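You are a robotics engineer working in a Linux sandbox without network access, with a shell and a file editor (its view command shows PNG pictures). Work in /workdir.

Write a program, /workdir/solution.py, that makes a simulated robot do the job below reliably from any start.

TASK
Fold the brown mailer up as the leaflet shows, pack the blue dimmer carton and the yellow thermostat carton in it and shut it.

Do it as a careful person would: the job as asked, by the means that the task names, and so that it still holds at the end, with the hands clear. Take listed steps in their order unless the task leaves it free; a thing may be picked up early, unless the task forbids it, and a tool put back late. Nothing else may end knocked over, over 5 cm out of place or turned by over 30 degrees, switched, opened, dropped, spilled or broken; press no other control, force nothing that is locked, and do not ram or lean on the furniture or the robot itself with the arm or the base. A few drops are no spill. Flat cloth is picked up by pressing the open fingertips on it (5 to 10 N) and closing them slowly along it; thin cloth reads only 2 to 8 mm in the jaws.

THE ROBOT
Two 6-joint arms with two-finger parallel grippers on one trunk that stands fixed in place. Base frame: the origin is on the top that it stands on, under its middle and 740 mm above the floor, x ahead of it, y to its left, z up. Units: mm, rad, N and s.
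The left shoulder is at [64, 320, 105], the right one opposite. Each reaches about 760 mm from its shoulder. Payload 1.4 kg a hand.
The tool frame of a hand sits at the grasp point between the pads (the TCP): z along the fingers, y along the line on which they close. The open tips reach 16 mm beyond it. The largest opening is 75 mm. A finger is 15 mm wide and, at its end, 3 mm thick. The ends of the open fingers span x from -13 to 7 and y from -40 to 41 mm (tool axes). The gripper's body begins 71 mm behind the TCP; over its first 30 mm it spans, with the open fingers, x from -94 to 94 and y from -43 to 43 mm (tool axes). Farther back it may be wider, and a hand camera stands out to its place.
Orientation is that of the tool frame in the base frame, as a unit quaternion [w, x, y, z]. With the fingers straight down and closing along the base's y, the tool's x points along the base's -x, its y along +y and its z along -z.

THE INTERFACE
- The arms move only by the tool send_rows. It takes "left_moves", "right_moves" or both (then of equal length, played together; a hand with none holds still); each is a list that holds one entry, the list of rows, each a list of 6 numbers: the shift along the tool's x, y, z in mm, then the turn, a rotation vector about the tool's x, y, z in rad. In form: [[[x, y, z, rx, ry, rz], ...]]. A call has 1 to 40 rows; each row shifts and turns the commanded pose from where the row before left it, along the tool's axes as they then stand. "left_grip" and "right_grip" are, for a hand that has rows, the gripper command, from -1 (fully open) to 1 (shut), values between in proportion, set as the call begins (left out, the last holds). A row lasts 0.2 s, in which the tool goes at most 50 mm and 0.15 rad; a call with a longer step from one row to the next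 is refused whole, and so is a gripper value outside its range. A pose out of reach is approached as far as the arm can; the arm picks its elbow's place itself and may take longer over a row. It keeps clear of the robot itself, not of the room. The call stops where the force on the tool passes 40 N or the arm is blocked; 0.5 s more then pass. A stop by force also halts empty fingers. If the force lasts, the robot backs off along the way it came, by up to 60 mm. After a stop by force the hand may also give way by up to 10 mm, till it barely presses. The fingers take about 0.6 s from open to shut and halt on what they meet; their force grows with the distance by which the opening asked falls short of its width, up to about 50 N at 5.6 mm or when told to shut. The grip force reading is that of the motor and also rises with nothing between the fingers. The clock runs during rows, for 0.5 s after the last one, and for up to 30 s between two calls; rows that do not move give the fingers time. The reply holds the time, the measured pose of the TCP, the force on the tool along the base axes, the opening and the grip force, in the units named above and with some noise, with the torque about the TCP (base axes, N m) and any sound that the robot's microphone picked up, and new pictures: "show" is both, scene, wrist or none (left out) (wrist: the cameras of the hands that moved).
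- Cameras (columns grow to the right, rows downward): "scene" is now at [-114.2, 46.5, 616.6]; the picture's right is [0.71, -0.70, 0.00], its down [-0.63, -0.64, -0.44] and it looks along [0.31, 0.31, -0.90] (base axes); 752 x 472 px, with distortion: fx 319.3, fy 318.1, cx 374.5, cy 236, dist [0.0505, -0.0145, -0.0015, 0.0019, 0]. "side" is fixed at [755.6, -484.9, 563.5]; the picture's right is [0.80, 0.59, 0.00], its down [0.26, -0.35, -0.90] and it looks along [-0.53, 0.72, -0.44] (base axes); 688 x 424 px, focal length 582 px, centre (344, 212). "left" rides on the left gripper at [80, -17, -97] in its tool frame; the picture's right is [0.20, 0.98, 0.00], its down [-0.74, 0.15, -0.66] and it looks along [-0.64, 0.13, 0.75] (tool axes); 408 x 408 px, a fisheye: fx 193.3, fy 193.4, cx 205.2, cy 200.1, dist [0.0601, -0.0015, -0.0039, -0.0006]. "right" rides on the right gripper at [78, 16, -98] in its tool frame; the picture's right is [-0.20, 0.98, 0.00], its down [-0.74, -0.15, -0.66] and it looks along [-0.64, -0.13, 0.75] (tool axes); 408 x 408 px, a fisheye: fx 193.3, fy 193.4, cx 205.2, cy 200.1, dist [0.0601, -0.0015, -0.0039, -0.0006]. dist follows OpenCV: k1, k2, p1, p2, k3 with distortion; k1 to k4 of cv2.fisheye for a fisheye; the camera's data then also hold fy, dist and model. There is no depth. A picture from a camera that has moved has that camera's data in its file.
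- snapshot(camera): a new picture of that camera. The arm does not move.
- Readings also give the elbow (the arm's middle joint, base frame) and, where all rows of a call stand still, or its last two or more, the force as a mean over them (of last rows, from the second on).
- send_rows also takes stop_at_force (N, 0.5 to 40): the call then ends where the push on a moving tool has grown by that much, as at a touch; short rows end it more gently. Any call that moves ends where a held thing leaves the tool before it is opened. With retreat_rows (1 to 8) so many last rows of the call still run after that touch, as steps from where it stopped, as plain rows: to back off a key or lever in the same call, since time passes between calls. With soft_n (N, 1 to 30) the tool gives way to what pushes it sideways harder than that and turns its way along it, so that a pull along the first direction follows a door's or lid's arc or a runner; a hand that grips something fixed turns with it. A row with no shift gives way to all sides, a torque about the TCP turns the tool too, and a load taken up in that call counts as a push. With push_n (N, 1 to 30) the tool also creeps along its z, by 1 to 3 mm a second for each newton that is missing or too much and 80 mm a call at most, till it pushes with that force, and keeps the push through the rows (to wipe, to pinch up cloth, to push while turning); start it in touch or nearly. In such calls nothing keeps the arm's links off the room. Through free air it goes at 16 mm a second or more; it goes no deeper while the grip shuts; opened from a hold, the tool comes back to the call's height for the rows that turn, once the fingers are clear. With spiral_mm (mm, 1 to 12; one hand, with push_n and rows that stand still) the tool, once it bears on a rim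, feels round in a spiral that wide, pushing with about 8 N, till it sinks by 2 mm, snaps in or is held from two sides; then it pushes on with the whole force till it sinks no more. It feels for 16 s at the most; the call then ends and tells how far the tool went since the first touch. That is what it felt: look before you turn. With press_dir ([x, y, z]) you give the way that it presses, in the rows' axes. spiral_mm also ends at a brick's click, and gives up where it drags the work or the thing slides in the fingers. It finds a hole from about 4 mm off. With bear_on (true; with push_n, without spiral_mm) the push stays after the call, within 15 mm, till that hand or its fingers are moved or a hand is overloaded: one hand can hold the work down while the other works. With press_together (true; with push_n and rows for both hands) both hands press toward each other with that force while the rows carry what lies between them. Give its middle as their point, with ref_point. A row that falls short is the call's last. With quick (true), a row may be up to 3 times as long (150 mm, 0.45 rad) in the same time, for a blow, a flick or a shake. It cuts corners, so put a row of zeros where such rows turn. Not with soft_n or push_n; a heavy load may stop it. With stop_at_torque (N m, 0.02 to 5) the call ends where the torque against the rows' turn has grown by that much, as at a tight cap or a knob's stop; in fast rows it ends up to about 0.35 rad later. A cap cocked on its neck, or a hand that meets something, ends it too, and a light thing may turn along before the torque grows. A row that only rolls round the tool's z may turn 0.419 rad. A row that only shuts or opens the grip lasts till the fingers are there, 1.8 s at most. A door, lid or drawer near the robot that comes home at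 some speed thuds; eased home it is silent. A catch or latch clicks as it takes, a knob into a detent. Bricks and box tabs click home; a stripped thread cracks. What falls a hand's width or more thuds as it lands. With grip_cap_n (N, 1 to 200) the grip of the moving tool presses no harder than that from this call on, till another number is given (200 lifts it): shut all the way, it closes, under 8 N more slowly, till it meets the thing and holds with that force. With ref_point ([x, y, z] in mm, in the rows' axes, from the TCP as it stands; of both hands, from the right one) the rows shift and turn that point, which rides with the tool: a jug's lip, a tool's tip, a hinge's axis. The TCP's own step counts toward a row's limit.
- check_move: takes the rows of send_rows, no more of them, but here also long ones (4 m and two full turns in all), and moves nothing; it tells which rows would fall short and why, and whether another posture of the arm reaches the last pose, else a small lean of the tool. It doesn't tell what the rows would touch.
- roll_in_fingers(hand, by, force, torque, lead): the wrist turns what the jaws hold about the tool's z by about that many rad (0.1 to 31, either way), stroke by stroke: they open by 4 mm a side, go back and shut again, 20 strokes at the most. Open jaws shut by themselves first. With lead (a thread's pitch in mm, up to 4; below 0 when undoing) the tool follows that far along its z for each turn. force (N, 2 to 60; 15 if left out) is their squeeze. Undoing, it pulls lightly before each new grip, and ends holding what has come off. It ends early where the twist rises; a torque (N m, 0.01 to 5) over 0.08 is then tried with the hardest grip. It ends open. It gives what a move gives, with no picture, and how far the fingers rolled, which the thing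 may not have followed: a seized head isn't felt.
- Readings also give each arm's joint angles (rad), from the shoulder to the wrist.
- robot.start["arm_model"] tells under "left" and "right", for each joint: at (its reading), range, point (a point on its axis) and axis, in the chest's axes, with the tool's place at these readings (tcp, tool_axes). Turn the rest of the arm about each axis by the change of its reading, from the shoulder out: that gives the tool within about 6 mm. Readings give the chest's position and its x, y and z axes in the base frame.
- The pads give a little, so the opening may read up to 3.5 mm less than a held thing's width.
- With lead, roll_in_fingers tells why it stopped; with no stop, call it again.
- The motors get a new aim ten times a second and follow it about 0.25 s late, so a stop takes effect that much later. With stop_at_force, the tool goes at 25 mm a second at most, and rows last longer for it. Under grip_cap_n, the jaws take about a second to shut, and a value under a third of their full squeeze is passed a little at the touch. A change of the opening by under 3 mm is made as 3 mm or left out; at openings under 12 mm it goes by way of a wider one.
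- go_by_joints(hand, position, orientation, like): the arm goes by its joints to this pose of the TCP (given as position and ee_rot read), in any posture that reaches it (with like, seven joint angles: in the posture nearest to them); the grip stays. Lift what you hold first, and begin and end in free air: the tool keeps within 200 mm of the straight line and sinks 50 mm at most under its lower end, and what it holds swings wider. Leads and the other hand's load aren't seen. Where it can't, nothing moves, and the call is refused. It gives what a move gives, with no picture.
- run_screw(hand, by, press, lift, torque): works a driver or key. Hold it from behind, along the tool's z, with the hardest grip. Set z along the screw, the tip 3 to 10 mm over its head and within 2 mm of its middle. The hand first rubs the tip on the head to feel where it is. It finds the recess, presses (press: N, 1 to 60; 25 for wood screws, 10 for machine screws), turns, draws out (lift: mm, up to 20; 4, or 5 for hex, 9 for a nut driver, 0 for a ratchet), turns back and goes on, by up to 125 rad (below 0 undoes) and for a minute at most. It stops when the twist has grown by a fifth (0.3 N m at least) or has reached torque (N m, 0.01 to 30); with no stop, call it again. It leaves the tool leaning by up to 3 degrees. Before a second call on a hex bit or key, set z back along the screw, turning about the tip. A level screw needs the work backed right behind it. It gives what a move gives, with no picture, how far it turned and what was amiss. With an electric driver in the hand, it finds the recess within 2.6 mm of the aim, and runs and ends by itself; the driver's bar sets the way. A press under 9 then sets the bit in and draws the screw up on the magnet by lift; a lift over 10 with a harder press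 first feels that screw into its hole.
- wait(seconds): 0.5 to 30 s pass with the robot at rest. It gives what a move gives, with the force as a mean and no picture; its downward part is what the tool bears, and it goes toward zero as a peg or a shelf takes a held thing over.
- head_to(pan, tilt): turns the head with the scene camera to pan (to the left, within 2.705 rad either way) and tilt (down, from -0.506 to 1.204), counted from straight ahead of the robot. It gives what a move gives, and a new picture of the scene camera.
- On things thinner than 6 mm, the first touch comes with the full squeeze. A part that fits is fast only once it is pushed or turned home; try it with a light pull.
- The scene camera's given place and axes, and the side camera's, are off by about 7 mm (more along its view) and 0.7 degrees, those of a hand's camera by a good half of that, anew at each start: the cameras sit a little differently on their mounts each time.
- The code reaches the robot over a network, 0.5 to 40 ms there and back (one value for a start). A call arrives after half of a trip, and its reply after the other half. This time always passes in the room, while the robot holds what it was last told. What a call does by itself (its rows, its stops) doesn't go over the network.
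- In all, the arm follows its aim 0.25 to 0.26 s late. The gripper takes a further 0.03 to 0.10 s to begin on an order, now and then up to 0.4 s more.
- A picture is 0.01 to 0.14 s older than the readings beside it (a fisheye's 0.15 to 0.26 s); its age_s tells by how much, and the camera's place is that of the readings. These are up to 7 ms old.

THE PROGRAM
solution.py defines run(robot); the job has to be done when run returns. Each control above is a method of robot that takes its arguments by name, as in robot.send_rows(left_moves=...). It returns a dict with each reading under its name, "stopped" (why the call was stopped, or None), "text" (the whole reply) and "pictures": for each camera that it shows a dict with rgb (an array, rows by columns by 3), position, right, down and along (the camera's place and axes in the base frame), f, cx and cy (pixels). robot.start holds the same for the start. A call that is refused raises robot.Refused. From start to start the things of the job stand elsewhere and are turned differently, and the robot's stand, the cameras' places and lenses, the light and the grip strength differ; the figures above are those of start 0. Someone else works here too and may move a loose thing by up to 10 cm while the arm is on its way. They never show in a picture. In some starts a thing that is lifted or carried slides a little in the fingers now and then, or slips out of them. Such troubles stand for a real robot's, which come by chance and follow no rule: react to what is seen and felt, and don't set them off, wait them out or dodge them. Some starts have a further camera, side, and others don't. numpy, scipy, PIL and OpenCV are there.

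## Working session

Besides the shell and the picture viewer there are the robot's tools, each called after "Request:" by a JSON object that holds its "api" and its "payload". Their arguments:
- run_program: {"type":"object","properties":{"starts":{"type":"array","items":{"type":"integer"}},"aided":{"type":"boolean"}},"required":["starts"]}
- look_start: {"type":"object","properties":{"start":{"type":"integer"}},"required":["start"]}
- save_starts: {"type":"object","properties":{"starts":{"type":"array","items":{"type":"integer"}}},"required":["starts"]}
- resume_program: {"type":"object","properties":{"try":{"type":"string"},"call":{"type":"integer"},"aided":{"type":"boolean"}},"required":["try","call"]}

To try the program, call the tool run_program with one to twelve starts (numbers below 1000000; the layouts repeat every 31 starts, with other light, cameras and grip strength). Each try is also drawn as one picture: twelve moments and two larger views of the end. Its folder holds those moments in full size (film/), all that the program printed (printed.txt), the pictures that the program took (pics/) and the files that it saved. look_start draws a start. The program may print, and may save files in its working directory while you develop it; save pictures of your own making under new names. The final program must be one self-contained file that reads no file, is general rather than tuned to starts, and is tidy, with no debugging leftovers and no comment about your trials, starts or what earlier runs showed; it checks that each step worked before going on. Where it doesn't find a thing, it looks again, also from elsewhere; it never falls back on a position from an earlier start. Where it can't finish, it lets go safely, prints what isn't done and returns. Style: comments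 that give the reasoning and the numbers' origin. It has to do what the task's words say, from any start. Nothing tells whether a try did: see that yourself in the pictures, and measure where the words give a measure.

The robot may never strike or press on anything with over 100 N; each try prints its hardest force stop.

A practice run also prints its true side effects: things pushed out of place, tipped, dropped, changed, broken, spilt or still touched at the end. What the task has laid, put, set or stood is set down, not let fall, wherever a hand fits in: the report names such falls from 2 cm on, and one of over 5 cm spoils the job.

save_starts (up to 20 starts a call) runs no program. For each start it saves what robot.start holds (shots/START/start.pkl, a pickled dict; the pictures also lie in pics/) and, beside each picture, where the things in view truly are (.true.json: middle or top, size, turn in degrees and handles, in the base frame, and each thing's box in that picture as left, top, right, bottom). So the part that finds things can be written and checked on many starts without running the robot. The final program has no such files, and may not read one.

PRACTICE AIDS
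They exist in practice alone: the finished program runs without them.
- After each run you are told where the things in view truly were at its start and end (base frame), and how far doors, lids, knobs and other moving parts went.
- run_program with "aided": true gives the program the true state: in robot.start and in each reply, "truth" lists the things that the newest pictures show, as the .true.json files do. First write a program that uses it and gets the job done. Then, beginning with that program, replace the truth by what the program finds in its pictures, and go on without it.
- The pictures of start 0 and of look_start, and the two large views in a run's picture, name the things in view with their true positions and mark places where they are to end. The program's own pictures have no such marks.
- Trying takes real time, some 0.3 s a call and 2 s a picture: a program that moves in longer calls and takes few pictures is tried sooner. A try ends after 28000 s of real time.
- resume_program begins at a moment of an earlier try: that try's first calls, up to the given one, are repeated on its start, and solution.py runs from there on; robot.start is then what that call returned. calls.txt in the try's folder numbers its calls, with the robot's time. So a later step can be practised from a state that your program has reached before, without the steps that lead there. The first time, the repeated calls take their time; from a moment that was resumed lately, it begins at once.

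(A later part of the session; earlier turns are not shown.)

```bash
cd /workdir; cat src/c_arm.py src/d_cal.py src/e_drag.py
```

```text
# ------------------------------------------------------------------ moving

MOST_LEAN = 20 * RAD


class Arm:
    """One arm. A `pose` is (fingertip middle, tool axes) as they truly lie in the base frame."""

    def __init__(self, name, start):
        self.name, self.side = name, 1 if name == 'right' else -1
        self.shoulder = vec(60, -300 * self.side, 105)
        self.offset = np.zeros(9)              # true less read: six joint angles, the shoulder's place
        self.read(start)
        self.command = self.reading
        view = View(start['pictures'][name])
        p, R = self.reading
        self.given_mount = self.mount = (R.T @ view.R, R.T @ (view.t - p))

    def read(self, reply):
        if self.name + '_position' in reply:
            self.reading = (vec(*reply[self.name + '_position']), from_quat(reply[self.name + '_ee_rot']))
            self.force = vec(*reply.get(self.name + '_mean force', reply[self.name + '_wrist_force']))
            self.opening = reply[self.name + '_gripper_width']

    def joints(self, read=None):
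        return inverse(*(read or self.reading), self.shoulder)[0]

    def true_tcp(self, q, offset):
        return forward(q + offset[:6], self.shoulder + offset[6:])

    def pose_at(self, q):
        p, R = self.true_tcp(q, self.offset)
        return p + R @ TIP, R

    def pose(self):
        return self.pose_at(self.joints())

    def aim(self):
        return self.pose_at(self.joints(self.command))

    def solve(self, pose):
        """The joint readings that put the hand at a pose, and their room (rad) to the limits;
        200 mm between the hand and the robot's body count as one radian."""
        p, R = pose[0] - pose[1] @ TIP, pose[1]
        q, stretch = inverse(p, R, self.shoulder + self.offset[6:])
        q = q - self.offset[:6]
        return q, min(stretch, self.joint_room(q))

    def nearest(self, pose):
        """The joint readings for a pose. Where the joints lack room for it, the fingertips keep their place and
        the hand leans as little as will do; that lean (rad) is given too."""
        point, R = pose
        lean = np.zeros(3)
        for _ in range(6):
            q, room = self.solve((point, rot(lean) @ R))
            if room > .02 or np.linalg.norm(lean) > MOST_LEAN:
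                break
            slope = vec(*(self.solve((point, rot(lean + e) @ R))[1] - room for e in np.eye(3) * .01)) / .01
            lean += slope * (.03 - room) / (slope @ slope + 1e-3)
        return q, np.linalg.norm(lean) if room > .02 else np.inf

    def joint_room(self, q):
        return min((q - JOINT_LOW).min(), (JOINT_HIGH - q).min(), body_gap(q, self.shoulder) / 200)

    def balls(self, q=None, opening=None):
        q = self.joints() if q is None else q
        return arm_balls(q + self.offset[:6], self.shoulder + self.offset[6:], self.opening if opening is None else opening)

    def room(self, poses):
        return min(self.solve(pose)[1] for pose in poses)

    def loaded(self, pose, force):
        """The pose to command so that the fingertips, at `pose`, press with `force` (N). The joints are
        springs; across the fingers the hand gives 5 mm for each newton, far too much to leave out."""
        q = self.solve(pose)[0]
        tip = self.pose_at(q)[0]
        torque = np.array([(self.pose_at(q + e)[0] - tip) @ force for e in np.eye(6) * 1e-4]) / 1e-4
        bend = torque / JOINT_STIFFNESS
        # An arm that stays much over 100 mm behind its command counts as blocked.
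        return self.pose_at(q + bend * min(1, 85 / (np.linalg.norm(self.pose_at(q + bend)[0] - tip) + 1e-9)))

    def camera_at(self, q, offset):
        p, R = self.true_tcp(q, offset)
        return R @ self.mount[0], p + R @ self.mount[1]


def as_balls(things):
    return np.pad(np.vstack([thing.cloud() for thing in things]), ((0, 0), (0, 1)))


def too_long(a, b):
    return np.linalg.norm(b[0] - a[0]) > 48 or np.linalg.norm(rotvec(a[1].T @ b[1])) > .145


def find_route(arm, first, last, opening, obstacles):
    """Joint angles that lead from first to last clear of the table and of the obstacles (balls), or None.
    The way keeps 20 mm from everything, but for its ends, which may lie nearer."""
    def clearance(q):
        balls = arm.balls(q, opening)
        return min(gap_between(balls, obstacles), (balls[:, 2] - balls[:, 3]).min() - 3), balls[0, :3]

    ends = [clearance(first), clearance(last)]

    def free(a, b):
        steps = np.linspace(0, 1, int(abs(b - a).max() / .05) + 3)[1:]
        for u in steps[np.argsort(abs(steps - .5))]:
            q = a + (b - a) * u
            gap, tip = clearance(q)
            need = min(20, *(least - 3 + .25 * np.linalg.norm(tip - end) for least, end in ends))
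            if gap < need or arm.joint_room(q) < 0 or q[2] < .4:          # under 0.4 the elbow is about to straighten
                return False
        return True

    # Two trees grow from the ends, at random and ever wider, till they meet.
    random, trees = np.random.default_rng(0), ([[first]], [[last]])
    if free(first, last):
        return [last]
    for k in range(400):
        own, other = trees[k % 2], trees[1 - k % 2]
        q = first + (last - first) * random.random() + random.normal(size=6) * min(.15 + k / 200, .7) * vec(1, 1, 1, 1, .6, .6)
        way = min(own, key=lambda way: abs(way[-1] - q).max())
        q = np.clip(way[-1] + (q - way[-1]) * min(1, .5 / abs(q - way[-1]).max()), JOINT_LOW + .05, JOINT_HIGH - .05)
        if free(way[-1], q):
            own.append(way + [q])
            for rest in sorted(other, key=lambda way: abs(way[-1] - q).max())[:2]:
                if free(q, rest[-1]):
                    way = (own[-1] + rest[::-1])[::1 - k % 2 * 2]
                    short = [first]
                    while len(way) > 1:
                        way = way[next((i for i in range(len(way) - 1, 1, -1) if free(way[0], way[i])), 1):]
                        short.append(way[0])
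                    return short[1:]
    return None


class Body:
    """Both arms and the cameras. `things` are what they have to keep clear of; each gives a cloud() of points."""

    def __init__(self, robot):
        self.robot, self.things, self.clicks = robot, [], 0
        self.last_look = None                  # is called once, when the hands have travelled and are about to touch
        self.left, self.right = self.arms = [Arm(name, robot.start) for name in ('left', 'right')]

    def take(self, reply):
        for arm in self.arms:
            arm.read(reply)
        self.clicks += (reply.get('heard') or '').count('click')
        return reply

    def other(self, arm):
        return self.left if arm is self.right else self.right

    def balls(self):
        return np.vstack([arm.balls() for arm in self.arms])

    def wait(self, seconds):
        self.take(self.robot.wait(seconds=seconds))

    def move(self, paths, step=25, rest=1, grip=None, **options):
        """Take each arm of `paths` straight through its poses, at `step` mm a row, then stand for `rest` rows."""
        check, self.last_look = self.last_look, None
        if check:
            check()
        paths = {arm: list(p) if isinstance(p, list) else [p] for arm, p in paths.items()}
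        legs = max(1, *map(len, paths.values()))
        paths = {arm: ([arm.aim()] + p + (p[-1:] or [arm.aim()]) * legs) for arm, p in paths.items()}
        track = {arm: [] for arm in paths}
        for k in range(legs):
            n = max(max(np.linalg.norm(p[k + 1][0] - p[k][0]) / step,
                        np.linalg.norm(rotvec(p[k][1].T @ p[k + 1][1])) / .11) for p in paths.values())
            for arm, p in paths.items():
                (a, A), (b, B) = p[k], p[k + 1]
                for u in np.linspace(0, 1, max(1, int(np.ceil(n))) + 1)[1:]:
                    q, lean = arm.nearest((a + (b - a) * u, A @ rot(rotvec(A.T @ B) * u)))
                    if lean > MOST_LEAN:
                        raise Trouble(f'the {arm.name} hand cannot reach {b.round()}')
                    track[arm].append(q)
        self.send(track, rest, grip or {}, options)

    def travel(self, arm, pose, opening):
        """Take an arm through free air to a pose, round whatever is in the way. An opening of None keeps the grip."""
        q, (goal, lean) = arm.joints(arm.command), arm.nearest(pose)
        obstacles = np.vstack([self.other(arm).balls(), as_balls(self.things)])
        route = lean < MOST_LEAN and find_route(arm, q, goal, max(opening or 0, arm.opening), obstacles)
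        if not route:
            raise Trouble(f'the {arm.name} hand has no way to {pose[0].round()}')
        track = []
        for corner in route:
            fine = q + (corner - q) * np.linspace(0, 1, 9)[:, None]
            ends = [forward(angles, arm.shoulder) for angles in fine]
            rows = 8 * max(max(np.linalg.norm(b - a) / 30, np.linalg.norm(rotvec(A.T @ B)) / .12)
                           for (a, A), (b, B) in zip(ends, ends[1:]))
            track += list(q + (corner - q) * np.linspace(0, 1, int(rows) + 2)[1:, None])
            q = corner
        self.send({arm: track}, 1, {} if opening is None else {arm: opening}, {})

    def send(self, track, rest, grip, options):
        for arm, width in grip.items():
            options[arm.name + '_grip'] = float(np.clip(1 - width / 37.5, -1, 1))
        track = {arm: [arm.command] + [forward(q, arm.shoulder) for q in angles + angles[-1:] * rest] for arm, angles in track.items()}
        k = 1
        while k < len(next(iter(track.values()))):
            if any(too_long(*poses[k - 1:k + 1]) for poses in track.values()):
                for poses in track.values():
                    (a, A), (b, B) = poses[k - 1:k + 1]
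                    poses.insert(k, ((a + b) / 2, A @ rot(rotvec(A.T @ B) / 2)))
            else:
                k += 1
        for first in range(1, k, 40):
            for arm, poses in track.items():
                rows = []
                for p, R in poses[first:first + 40]:
                    p0, R0 = arm.command
                    rows.append(np.r_[R0.T @ (p - p0), rotvec(R0.T @ R)].round(6).tolist())
                    arm.command = (p, R)
                options[arm.name + '_moves'] = [rows]
            reply = self.take(self.robot.send_rows(**options))
            if reply['stopped'] or 'out of reach' in reply['text']:
                for arm in self.arms if reply['stopped'] else track:      # a stop unloads both arms
                    arm.command = arm.reading
                raise Trouble(reply['stopped'] or 'a hand fell short of its way')

    def holds(self, arm, least=.8):
        """Shut jaws read 0 when they are empty, and 1.9 on one layer of card."""
        return arm.opening > least

    def where(self, arm, expected):
        return arm.pose()[0]

    def touch(self, poses, known=True):
        """Lower hands till they bear on what should lie right under them at `poses`. Where its height is known, correct
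        the arms' heights by it: pictures fix the height only to 4 mm, more than the card is thick."""
        def lowered(by):
            return {arm: (p - by * UP, R) for arm, (p, R) in poses.items()}

        self.move(lowered(-8), step=12, rest=0)
        for depth in (10, 16):
            self.move(lowered(depth), step=5, rest=2)
            # A free hand rests within 2 mm of its aim; 4.5 mm above it, it presses with about 5 N.
            landed = [arm for arm in poses if arm.pose()[0][2] - arm.aim()[0][2] > 4.5]
            if len(landed) == len(poses):
                break
        for arm in landed if known else ():
            arm.offset[8] -= arm.pose()[0][2] - poses[arm][0][2]
        return landed

    def hand_view(self, arm):
        """A new picture of a hand's camera, placed by the calibrated arm."""
        view = View(self.robot.snapshot(camera=arm.name)['pictures'][arm.name])
        view.R, view.t = arm.camera_at(arm.joints(), arm.offset)
        return view


# ------------------------------------------------------------------ calibration on the flat blank

AHEAD = vec(0, .46, 1.28, 1.40, 0, 0)     # joint angles: the hand points down, 340 mm ahead


class Survey:
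    """Finds the arms' joint offsets and the head camera's true place from pictures of the flat
    blank: it is a large, flat target of known shape that every camera can see."""

    def __init__(self, body):
        self.body, self.poses, self.looks = body, [], []
        self.head_shift = np.zeros(6)

    def add(self, view, arm=None, q=None):
        """Enter a picture of the blank at its newest place. Tells whether the outline was found."""
        given = (view.R, view.t) if arm is None else None
        if arm is None:
            view.move(self.head_shift)
        pose = self.poses[-1]
        info = fit_camera(view, pose)
        if info is None:
            return False
        # Edges are found to some 0.7 px; the joints' play lets a hand's camera wander by 1.2 mm more.
        spread = np.linalg.inv(info + np.eye(6) * 1e-4) * .5 + np.eye(6) * (1.5 if arm else .1)
        back = rot_z(-pose[2])
        self.looks.append((arm, q, given, len(self.poses) - 1, back @ view.R, back @ (view.t - placed(pose, [0, 0, 0])),
                           np.linalg.cholesky(np.linalg.inv(spread)).T))
        return True

    def solve(self):
        arms = self.body.arms

        def misfit(x):
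            offsets, head, poses = x[:18].reshape(2, 9), x[18:24], x[24:].reshape(-1, 3)
            out = [head / [7, 7, 7, 2.5, 2.5, 2.5], ((poses - self.poses) / [50, 50, .2]).ravel()]
            for arm, offset in zip(arms, offsets):
                # The hand lies 2 to 6 degrees off its reading, yet straight ahead only some millimetres.
                drift = arm.true_tcp(AHEAD, offset)[0] - forward(AHEAD, arm.shoulder)[0]
                out += [offset[:6] / RAD / [.6, .6, .6, 3.5, 3.5, 3.5], drift / 5]
            for arm, q, given, k, R, t, weight in self.looks:
                if arm:
                    A, a = arm.camera_at(q, offsets[arms.index(arm)])
                else:
                    A, a = rot(head[3:] / 200) @ given[0], given[1] + head[:3]
                miss = weight @ np.r_[a - placed(poses[k], t), rotvec(A @ (rot_z(poses[k, 2]) @ R).T) * 200]
                out.append(miss / (1 + miss @ miss / 25) ** .25)      # a wrong match counts for less
            return np.concatenate(out)

        x = np.r_[arms[0].offset, arms[1].offset, self.head_shift, np.ravel(self.poses)]
        x = least_squares(misfit, x, x_scale='jac', max_nfev=15).x
        arms[0].offset, arms[1].offset, self.head_shift = x[:9], x[9:18], x[18:24]
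        self.poses = list(x[24:].reshape(-1, 3))

    def survey(self, arm, poses):
        """Picture the blank from several poses of one hand, whose fingers are open."""
        views = []
        for pose in poses:
            self.body.travel(arm, pose, 75)
            views.append((self.body.hand_view(arm), arm.joints()))
        if arm.mount is arm.given_mount:
            arm.mount = fit_mount([view for view, _ in views], *arm.mount)
        found = 0
        for view, q in views:
            view.R, view.t = arm.camera_at(q, arm.offset)
            if sum(look[0] is arm for look in self.looks) < 2:
                aim_camera(view, self.poses[-1])
            if self.add(view, arm, q):
                found += 1
                self.solve()
        return found



# ------------------------------------------------------------------ sliding the blank

# Places on the blank (mailer axes) where a fingertip can bear without covering a crease.
PRESS_POINTS = [vec(s * x, y, 4) for x, y in ((0, -90), (65, -90), (0, 0), (60, 0), (125, 0), (190, 0), (65, 90), (0, 180),
                                              (55, 180), (0, 260)) for s in ((1, -1) if x else (1,))]
PIVOT = vec(0, 35, 0)                    # about the middle of the blank's area
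TOP_FRICTION = .55                       # of card on the top, from the force that makes it slide


def between(a, b, u):
    """The blank's pose at the part `u` of a slide from a to b: it turns evenly about its middle."""
    yaw = a[2] + wrap(b[2] - a[2]) * u
    middle = placed(a, PIVOT) * (1 - u) + placed(b, PIVOT) * u
    return np.r_[(middle - rot_z(yaw) @ PIVOT)[:2], yaw]


def bearing_pose(arm, point, turn):
    """Fingertips on a point, leaning the more the farther it is; the camera is `turn` from facing the shoulder."""
    out = point - arm.shoulder
    azimuth = np.arctan2(out[1], out[0]) / RAD
    return point, tool(np.clip((np.hypot(*out[:2]) - 250) / 5, 10, 45), azimuth, azimuth + 180 + arm.side * turn)


def plan_stroke(body, a, b, supported):
    """For each hand the poses in which it follows a point of the blank from a to b, or None if there are none."""
    options = []
    for arm in body.arms:
        options.append([])
        for point in PRESS_POINTS:
            way = [placed(between(a, b, u), point) for u in np.linspace(0, 1, 7)]
            if all(map(supported, way)):
                paths = [[bearing_pose(arm, p, turn) for p in way] for turn in (0, 45, 90)]
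                rooms = [arm.room(path[::3] + [(p + 45 * UP, R) for p, R in path[::6]]) for path in paths]
                if max(rooms) > .06:
                    options[-1].append((min(max(rooms), .2), np.array(way), paths[np.argmax(rooms)]))
    # Far apart, the fingertips turn the blank without slipping; side by side, the arms do not cross.
    pairs = [(min(l[0], r[0]) * 500 + min(np.linalg.norm(l[1][0] - r[1][0]), 300), l[2], r[2])
             for l in options[0] for r in options[1]
             if (l[1] - r[1])[:, 1].min() > 120 and np.linalg.norm(l[1][0] - r[1][0]) > 200]
    return dict(zip(body.arms, max(pairs, key=lambda pair: pair[0])[1:])) if pairs else None


def stroke(body, paths, press=7):
    """Bear on the blank with both shut hands and slide it along their paths."""
    for arm, path in paths.items():
        body.travel(arm, (path[0][0] + 45 * UP, path[0][1]), 0)
    body.touch({arm: path[0] for arm, path in paths.items()})
    pulled = {}
    for arm, path in paths.items():
        moves = np.gradient([p for p, _ in path], axis=0)
        pulls = moves / np.maximum(np.linalg.norm(moves, axis=1), 2)[:, None] * TOP_FRICTION
        pulled[arm] = [arm.loaded(pose, (pull - UP) * press) for pose, pull in zip(path, pulls)]
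    body.move(pulled, step=18)
    # The sideways strain is let out first, or the fingers would flick the blank as they leave it.
    body.move({arm: [arm.pose(), (arm.pose()[0] + 45 * UP, path[-1][1])] for arm, path in paths.items()})
```

```bash
cd /workdir; cat src/f_fold.py src/g_side.py src/h_pack.py
```

```text
# ------------------------------------------------------------------ folding

SET = 25      # rows: held for 5 s, a crease comes to rest at 0.6 of the angle that it was bent to


class Rehearsal:
    """Stands in for the Body, moves nothing, and notes the worst strain of a step: 0 if it can be done as written,
    and 1 if a hand has to lean by 12 degrees or about grazes the other arm or one of the obstacles."""

    def __init__(self, body, obstacles, limit):
        self.arms, self.obstacles, self.limit = body.arms, obstacles, limit
        self.strain, self.clicks, self.places, self.openings = 0, 0, {}, {}

    def move(self, paths, grip=(), **_):
        self.openings.update(grip)
        paths = {arm: poses if isinstance(poses, list) else [poses] for arm, poses in paths.items()}
        for poses in zip(*paths.values()):
            for arm, pose in zip(paths, poses):
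                q, lean = arm.nearest(pose)
                balls = self.places[arm] = arm.balls(q, self.openings.get(arm) or 0)
                self.note_strain(lean / (12 * RAD), arm, pose, 'lean')
                self.note_strain(1 - (self.obstacles.query(balls[:, :3], distance_upper_bound=70)[0] - balls[:, 3]).min() / 20, arm, pose, 'thing')
            if len(self.places) == 2:
                self.note_strain((5 - gap_between(*self.places.values())) / 20, arm, pose, 'arms')

    def note_strain(self, strain, *why):
        if strain > self.strain: self.why = why
        self.strain = max(self.strain, strain)
        if strain > self.limit:
            raise Trouble('no room')

    def travel(self, arm, pose, opening):
        self.move({arm: pose}, {arm: opening})

    def touch(self, poses, known=True):
        self.move(poses)

    def wait(self, seconds):
        pass

    def holds(self, arm, least=0):
        return True

    def where(self, arm, expected):
        return expected


class Hand:
    """One hand at the mailer. Steps are written in mailer axes; side = -1 mirrors them in X.
    A waypoint is (point, attitude) or (point, attitude, force). The point is that of the trailing fingertip.
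    An attitude is (tilt, toward, camera, pitch): the first three as for tool(), and by the pitch the
    fingertips swing away from the camera's side. Where toward is None, or the attitude is given as the tool's axes,
    the point lies midway between the fingertips."""

    def __init__(self, body, arm, mailer, side):
        self.body, self.arm, self.mailer, self.side, self.opening = body, arm, mailer, side, 0

    def axes(self):
        return rot_z(self.mailer.pose[2]) @ np.diag([self.side, 1, 1])

    def pose(self, point, attitude, force=None):
        R = attitude
        if isinstance(attitude, tuple):
            tilt, toward, camera, pitch = attitude
            R = tool(tilt, toward or 0, camera) @ rot([0, -pitch * RAD, 0])
            if toward is not None:
                point = point + R[:, 1] * np.sign(R[:2, 1] @ (cosd(toward), sind(toward))) * self.opening / 2
        pose = placed(self.mailer.pose, [0, 0, 0]) + self.axes() @ point, self.axes() @ R * (1, self.side, 1)
        return pose if force is None else self.arm.loaded(pose, self.axes() @ force)

    def miss(self, point, attitude):
        """From a waypoint to where the fingertips are, in mailer axes."""
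        expected = self.pose(point, attitude)[0]
        return self.axes().T @ (self.body.where(self.arm, expected) - expected)

    def go(self, *waypoints, opening=None, **options):
        if opening is not None:
            self.opening, options['grip'] = opening, {self.arm: opening}
        self.body.move({self.arm: [self.pose(*w) for w in waypoints]}, **options)

    def follow(self, *waypoints, **options):
        """Go through waypoints one at a time, and make up at each for what the fingertips fell short by at the last:
        the creases' forces are known only roughly, and the arm is soft."""
        lag = np.zeros(3)
        for point, attitude, *force in waypoints:
            self.go((point + lag, attitude, *force), **options)
            lag -= .8 * self.miss(point, attitude)
            lag *= min(1, 30 / (np.linalg.norm(lag) + 1e-9))
        return lag

    def reach(self, point, attitude, opening=0):
        self.opening = opening or 0
        self.body.travel(self.arm, self.pose(point, attitude), opening)

    def touch(self, point, attitude, known=True):
        self.body.touch({self.arm: self.pose(point, attitude)}, known)

    def bear(self, point, attitude, force):
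        """Set the fingertips on the card from right above and press on it."""
        self.go((point + 8 * UP, attitude), step=15, rest=0)
        self.go((point, attitude), (point, attitude, force), step=7)

    def grip(self, point, attitude, what):
        self.go((point, attitude), opening=0, rest=3)
        if not self.body.holds(self.arm):
            raise Trouble(f'the fingers missed the {what}')


class Crease:
    """A crease that lies on the table, by one of its points and the way in which its panel lies when flat."""

    def __init__(self, point, away):
        self.point, self.away = vec(*point, MID), vec(*away, 0)

    def ray(self, angle):
        return self.away * cosd(angle) + UP * sind(angle)

    def at(self, angle, radius, outside=0):
        """A point of the panel when it is folded to `angle`, or a point so far off its outer side."""
        return self.point + self.ray(angle) * radius - self.ray(angle + 90) * outside

    def push(self, angle, radius, attitude, force=0, down=0):
        """The waypoint of a fingertip that pushes the panel to `angle`."""
        return self.at(angle, radius, 3), attitude, self.ray(angle + 90) * force - down * UP


def prise(hand, crease, length, attitude, angle, push, lift):
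    """Lift a flap that lies flat by its bare edge, far enough to leave it standing a little open. No fingertip
    fits under the card, so it is pushed against the edge, thrice as hard as it has to lift, and holds by friction."""
    def edge(a, push, lift, inward=0):
        return crease.at(a, length + 2 - inward, .5), attitude, crease.ray(a + 90) * lift - crease.ray(a) * push

    before = crease.at(0, length + 14, .5)
    for _ in range(4):
        hand.touch(before, attitude)
        # It slides up to the edge while it bears on the table, so that it meets the edge at its very foot.
        hand.go((before, attitude, -4 * UP), edge(0, 4, -4, 8), edge(0, push, -4), step=8)
        hand.go(*(edge(a, push, lift) for a in np.linspace(0, angle, 4)[1:]), step=14)
        # Had it slipped off, the push would have carried the hand some 4 mm a newton past the edge.
        point = edge(angle, 0, 0)[0]
        held = np.linalg.norm(point + hand.miss(point, attitude) - crease.point) > length - 2 * push
        hand.body.note(f'lifted {held}')
        back = [edge(angle - 8, 0, 0)] if held else [(edge(min(angle + 15, 42), 0, 0)[0], attitude)]
        hand.go(*back, (edge(angle - 8, 0, 0, -20)[0], attitude), (before + 8 * crease.away + 25 * UP, attitude), step=20)
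        if held:
            return
    raise Trouble('a flap could not be lifted by its edge')


def take_edge(hand, crease, length, attitude, depth, what):
    """Grip a panel whose edge stands a little off the table. The hand cannot lie flatter than 36 degrees,
    so one finger goes under the edge and lifts the panel that far first."""
    hand.go((crease.at(0, length + 24) + 28 * UP, attitude), (crease.at(0, length + 16) + 9 * UP, attitude),
            (crease.at(0, length - 16) + 9 * UP, attitude), step=10, rest=0, opening=50)
    hand.go(*((crease.at(a, length - 25), attitude) for a in (12, 24, 36)), (crease.at(36, length - depth), attitude), step=16)
    hand.body.note('under')
    hand.grip(crease.at(38, length - depth), attitude, what)


def press_over(wall, toward, pitch, tilts):
    """Waypoints that press a wall on to 155 degrees, from where it springs back to upright. From 140 degrees on its
    ears bear on the side flaps, so that takes 30 N; the push is kept so steep that the mailer does not slide."""
    return [wall.push(a, 50, (tilt, toward, 0, pitch), force, down)
            for tilt, (a, force, down) in zip(tilts, ((135, 5, 4), (146, 12, 5), (155, 24, 4)))]


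def lid_side(mailer):
    """The walls are raised with the lid to the robot's right (1) or to its left (-1)."""
    return 1 if np.cos(mailer.pose[2]) < 0 else -1


def raise_back_wall(body, mailer):
    """Stand the back wall up, and leave the front wall a little open."""
    side = lid_side(mailer)
    front, back = (Hand(body, arm, mailer, side) for arm in body.arms[::side])
    floor, front_wall, back_wall = Crease((-52, 59), (0, -1)), Crease((-52, -59), (0, -1)), Crease((-15, 59), (0, 1))

    # The back wall's crease is broken first, by lifting the floor. A crease is weaker once it has been bent;
    # lifted from the lid's end, the lid's own crease would give and the wall would never rise.
    on_wall, steep, upright = vec(-20, 92, 4), (15, -90, 0, 8), (4, 90, 0, 3)
    back.reach(on_wall + 45 * UP, steep)
    front.reach(floor.at(0, 210) + 45 * UP, upright)
    back.bear(on_wall, steep, vec(0, -5, -26))
    prise(front, floor, 180.3, upright, 39, 11, 3)

    # That leaves the front wall's edge in the air. Gripped and brought down again, it holds the mailer.
    def gripped(angle):
        return front_wall.at(angle, 30), (90 - angle, 90, 0, 8)

    take_edge(front, floor, 180.3, gripped(38)[1], 32, 'front wall')
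    front.go(*((floor.at(a, 118) + front_wall.ray(40) * 30, gripped(40)[1]) for a in (25, 12, 0)), (*gripped(40), -5 * UP), step=12)
    back.go((on_wall, steep), (on_wall + 60 * UP, steep), (vec(0, 220, 95), (25, -90, 0, 15)), (vec(0, 310, 85), (40, -90, 0, 20)))
    front.go((*gripped(55), vec(0, 8, -20)), step=10)
    body.note('held')

    # The back wall has no free edge: swung up by the tuck, it leaves room under the lid to push the wall itself.
    chain, low = Crease((10, 59), (0, 1)), (52, -90, 0, 14)

    def swung(angle, radius):
        return chain.at(angle, radius), (min(90 - angle, 54), -90, 0, min(14 + angle / 2, 30))

    take_edge(back, chain, 232.5, low, 45, 'tuck')
    back.go(*(swung(a, 187) for a in (50, 65, 80, 95, 80, 65, 50)), step=22, rest=0)
    back.go(swung(48, 186), opening=40, rest=2)
    back.go(swung(46, 255), (vec(10, 290, 110), (48, -90, 0, 25)))
    back.go((vec(0, 250, 40), low), (vec(-15, 130, 22), low), (vec(-15, 90, 42), low), back_wall.push(88, 52, low),
            back_wall.push(105, 52, low, 4), opening=0, step=15)
    body.note('pushed')
    front.go((*gripped(35), vec(0, 10, -16)), step=10)                 # ducks under the lid
    back.go(back_wall.push(120, 51, (44, -90, 0, 14), 4, 2), *press_over(back_wall, -90, 14, (36, 30, 26)), step=7, rest=SET)
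    body.note('pressed')
    back.go(*(back_wall.push(a, 50, (tilt, -90, 0, 14)) for a, tilt in ((140, 34), (120, 44), (100, 52))),
            (vec(-15, 110, 45), low), (vec(0, 215, 50), low), step=15)
    front.go(gripped(35), step=12, rest=0)
    front.go((front_wall.at(24, 34, 2), gripped(38)[1]), opening=40, rest=1)
    front.go((front_wall.at(28, 85), gripped(38)[1]), (vec(-30, -190, 55), (40, 90, 0, 8)))
    mailer.angles.update(back=88, front=24)


def raise_front_wall(body, mailer):
    """Push the front wall over, from under its raised edge. The holder stands on the floor, before the lid."""
    side = lid_side(mailer)
    hand, holder = (Hand(body, arm, mailer, side) for arm in body.arms[::side])
    wall, low = Crease((-52, -59), (0, -1)), (46, 90, 0, 4)
    on_floor, steep = vec(70, 8, 4), (10, 180, 0, 10)
    hand.reach(wall.at(0, 95) + 35 * UP, low)
    holder.reach(on_floor + vec(10, 0, 70), steep)
    holder.bear(on_floor, steep, vec(0, -3, -25))
    body.note('held')
    hand.go((wall.at(0, 76) + 11 * UP, low), (wall.at(0, 51) + 11 * UP, low), step=10, rest=0)
    hand.follow(*(wall.push(a, 50, low, force) for a, force in ((40, 3), (60, 5), (80, 5), (100, 5), (120, 5), (137, 6))), step=8)
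    hand.go(wall.push(146, 50, (41, 90, 0, 4), 15), wall.push(150, 50, (41, 90, 0, 4), 26), step=8, rest=SET)
    body.note('pressed')
    hand.go(*(wall.push(a, 50, low) for a in (140, 120, 95)), (wall.at(50, 70), low), (wall.at(40, 120), (35, 90, 0, 8)), step=15)
    holder.go((on_floor, steep), (on_floor + vec(10, 0, 70), steep))
    mailer.angles['front'] = 88


def carry(body, mailer, way, arm, side, x):
    """Take the mailer by its standing front wall and slide it through the poses of a way."""
    hand, wall, angle = Hand(body, arm, mailer, side), Crease((x, -59), (0, -1)), min(mailer.angles['front'], 90)
    attitude = (90 - angle, 90, 0, 15)
    hand.reach(wall.at(angle, 90, 25), attitude, 50)
    hand.go((wall.at(angle, 35, 25), attitude), step=15, rest=0)
    hand.grip(wall.at(angle, 35), attitude, 'front wall')
    path = []
    for mailer.pose in way:
        path.append(hand.pose(wall.at(angle, 35) + 2 * UP, attitude))
    body.move({hand.arm: path}, step=15)
    hand.go((wall.at(angle, 34, 20), attitude), opening=40, rest=2)
    hand.go((wall.at(angle, 90, 20), attitude))


# ------------------------------------------------------------------ the double side walls

ON_FLOOR, LEANING = vec(-25, -10, 4), (20, 0, -90, 15)          # where the holder stands while a side is made
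ASTRIDE = (0, None, -90, 15)                                    # a finger on either side of a side wall


def fold_ears(hand):
    """Sweep both ears of one side round past square, so far that they stay within reach of the outer wall."""
    def swept(end, angle, attitude):
        # Half way up and near the free end: lower, the fingertip wedges under the ear; higher, it tips the wall.
        ray, ahead = vec(cosd(angle), -end * sind(angle), 0), vec(-sind(angle), -end * cosd(angle), 0)
        return vec(90, end * 65, 35) + 44 * ray - 5 * ahead, attitude, 2.5 * ahead * (angle > -20)

    front = [swept(-1, a, (tilt, toward, -90, 0)) for a, tilt, toward in (
        (-40, 48, 125), (0, 48, 125), (35, 50, 140), (70, 50, 165), (105, 48, 180), (130, 47, 178), (150, 47, 178))]
    hand.reach(front[0][0] + vec(15, -15, 50), front[0][1])
    hand.go(*front, step=10)
    hand.go(front[-3][:2], (vec(125, -10, 50), front[3][1]), (vec(175, 30, 60), (50, 180, -90, 0)), step=18, rest=0)
    back = [swept(1, a, attitude) for a, attitude in (
        (-40, (50, 180, -90, 0)), (0, (50, 180, -90, 0)), (35, (50, 178, -92, 0)), (70, (48, 160, -105, 0)), (105, (46, 140, -115, 0)),
        (130, (44, 125, -115, 0)), (150, (44, 118, -115, 0)))]
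    hand.go((vec(175, 95, 42), back[0][1]), step=18, rest=0)
    hand.go(*back, step=10)
    hand.go(back[-3][:2], (vec(125, 5, 55), back[3][1]), (vec(180, 0, 70), (35, 180, -90, 5)), step=18)
    hand.mailer.angles.update({ear + '+-'[hand.side < 0]: 72 for ear in ('front ear', 'back ear')})


def right_walls(hand):
    """Push the front and back walls upright again: a crease sticks anywhere within 10 degrees of its rest."""
    low, ahead = (50, 180, -90, 0), (40, 130, -90, 0)
    hand.go((vec(175, 40, 110), low), (vec(165, 135, 105), low), (vec(112, 135, 105), low), step=25, rest=0)
    hand.go((vec(112, 62, 108), low), step=12)
    hand.body.note('back')
    hand.go((vec(112, 110, 105), low), (vec(170, 110, 105), low), (vec(160, -70, 105), ahead), (vec(85, -110, 60), ahead),
            (vec(75, -100, 48), ahead), step=25, rest=0)
    hand.go((vec(75, -60, 50), ahead, vec(0, 2, 0)), step=10)
    hand.body.note('front')
    hand.go((vec(80, -95, 52), ahead), (vec(150, -100, 85), ahead), (vec(215, -70, 90), (35, 180, -90, 5)), step=25, rest=0)


def crease_side(hand):
    """Lift the side flap, take it by the inner wall and bend that up against the outer one."""
    outer, inner, upright = Crease((93.3, -12), (1, 0)), Crease((161, -12), (1, 0)), (4, 180, -90, 3)

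    def gripped(lift, angle):
        return outer.at(lift, 67) + outer.ray(angle) * 31, (90 - angle, 180, -90, 8)

    hand.go((inner.at(0, 85) + 45 * UP, upright))
    prise(hand, inner, 62, upright, 52, 11, 3)
    hand.body.note('prised')
    take_edge(hand, inner, 62, gripped(0, 38)[1], 31, 'inner wall')
    for lift, angle, thrust in ((12, 55, 6), (25, 75, 15), (38, 95, 15), (48, 110, 12), (30, 112, 0), (10, 112, 0)):
        hand.go((*gripped(lift, angle), -outer.ray(lift) * thrust), step=10)
        hand.body.note(f'twisted {lift} {angle}')
    point, attitude = gripped(22, 76)
    hand.go((point, attitude), step=12, rest=0)
    hand.go((point + vec(20, 0, 0), attitude), opening=45, rest=2)
    hand.go((point + vec(40, 0, 45), attitude))
    hand.body.note('released')


def draw_walls(holder):
    """Hold both long walls upright with one hand. They rest 10 degrees open, and then the ears' corners stand too
    high for the side wall to close over them. Both far ears fit in one grip, and stroked down they pull the walls in."""
    across = (0, None, -90, 27)
    holder.go((vec(-98, 4, 90), across), opening=44, rest=0)
    lag = holder.follow((vec(-98, 4, 50), across), (vec(-96, 4, 20), across), step=15)
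    holder.body.note('round ears')
    holder.go((vec(-91, 4, 20) + lag, across), opening=0, rest=6, grip_cap_n=6)
    holder.body.note('gripped', 'left')
    for z in (14, 8, 2, -4):
        holder.go((vec(-91, 4, z) + lag, across), step=3, rest=2)
        holder.body.note('drawn')
        if getattr(holder.body.robot, 'T', {}).get('back wall', {}).get('now', 0) > 85: break
    holder.go((vec(-91, 4, z - 6) + lag, across), opening=0, rest=4, grip_cap_n=200)


def roll_side(hand):
    """Push the outer wall up; then one finger keeps it there, and the other rolls the inner wall down over the ears."""
    outer, low = Crease((93.3, -15), (1, 0)), (50, 180, -90, 8)
    hand.go((outer.at(0, 125) + 50 * UP, low), opening=0, rest=0)
    hand.go((outer.at(0, 90) + 14 * UP, low), (outer.at(0, 76) + 9 * UP, low), (outer.at(0, 56) + 9 * UP, low), step=10, rest=0)
    hand.go(*(outer.push(a, 55, low, 4) for a in (35, 55, 72)), (vec(116, -15, 70), low), (vec(106, -15, 84), low), step=10)
    hand.body.note('up')
    # The jaws open with the leading finger on the inner wall, which yields; on the outer wall it would stick. That finger
    # stays within 20 mm of the wall's top at first: there the first of the two creases bears much the greater moment.
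    for opening, x, z, tilt, push, down in ((34, 130, 58, 45, 1, 0), (34, 105, 57, 45, 5, 3), (34, 96, 50, 45, 4, 8), (30, 96, 46, 33, 3, 9),
                                            (30, 96, 42, 22, 3, 8), (48, 95, 38, 14, 3, 2), (36, 95, 26, 8, 3, 2), (24, 96, 16, 3, 0, 0)):
        hand.go((vec(x, -15, z), (tilt, 180, -90, 15), vec(-push, 0, -down)), opening=opening, step=8, rest=2)
        hand.body.note(f'rolled {opening} {z}')
    # A hard pinch brings the tabs over their slots, but jams the inner wall; a light one, stroked down, draws them in.
    clicks = hand.body.clicks
    hand.go((vec(90, -15, 21), ASTRIDE), opening=0, rest=5)
    hand.go((vec(90, -15, 21), ASTRIDE), opening=0, rest=3, grip_cap_n=7)
    hand.go((vec(90, -15, -2), ASTRIDE), step=3, rest=2)
    hand.body.note('stroked')
    hand.go((vec(90, -15, 12), ASTRIDE), opening=30, rest=2, grip_cap_n=200)
    hand.go((vec(90, -15, 85), ASTRIDE), rest=0)
    hand.go((vec(90, -15, 75), ASTRIDE), opening=0, rest=2)
    hand.go((vec(90, -15, 66), ASTRIDE), (vec(90, -15, 66), ASTRIDE, -18 * UP), step=5, rest=2)
    hand.go((vec(90, -15, 90), ASTRIDE))
    hand.body.note('pressed')
    return hand.body.clicks > clicks


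# ------------------------------------------------------------------ packing

CARRYING = (0, None, -90, 25)            # pitched, so that the hand's plate clears the standing lid


def pack(body, mailer, carton, arm):
    """Take a carton across its width and set it on the mailer's floor."""
    hand, width = Hand(body, arm, carton, 1), carton.size[0]
    low = vec(0, 0, carton.foot + 3)
    hand.reach(low + 50 * UP, CARRYING, 75)
    hand.go((low + 12 * UP, CARRYING), step=15, rest=0)
    hand.touch(low, CARRYING)
    hand.go((low + 2 * UP, CARRYING), rest=1)
    hand.go((low + 2 * UP, CARRYING), opening=0, rest=6, grip_cap_n=25)
    body.note('gripped')
    hand.go((low + 45 * UP, CARRYING), step=15)
    body.things.remove(carton)
    hand, down = Hand(body, arm, mailer, 1), vec(carton.berth, 4, 8)
    hand.reach(down + vec(0, -8, 88), CARRYING, None)
    hand.follow((down + vec(0, -3, 80), CARRYING), (down + 15 * UP, CARRYING), step=15)
    hand.go((down - 5 * UP, CARRYING), step=5, rest=2)
    body.note('set')
    hand.go((down - 2 * UP, CARRYING), opening=width + 9, rest=4, grip_cap_n=200)
    hand.go((down + vec(0, -8, 88), CARRYING), step=18)
    body.note('packed')
```

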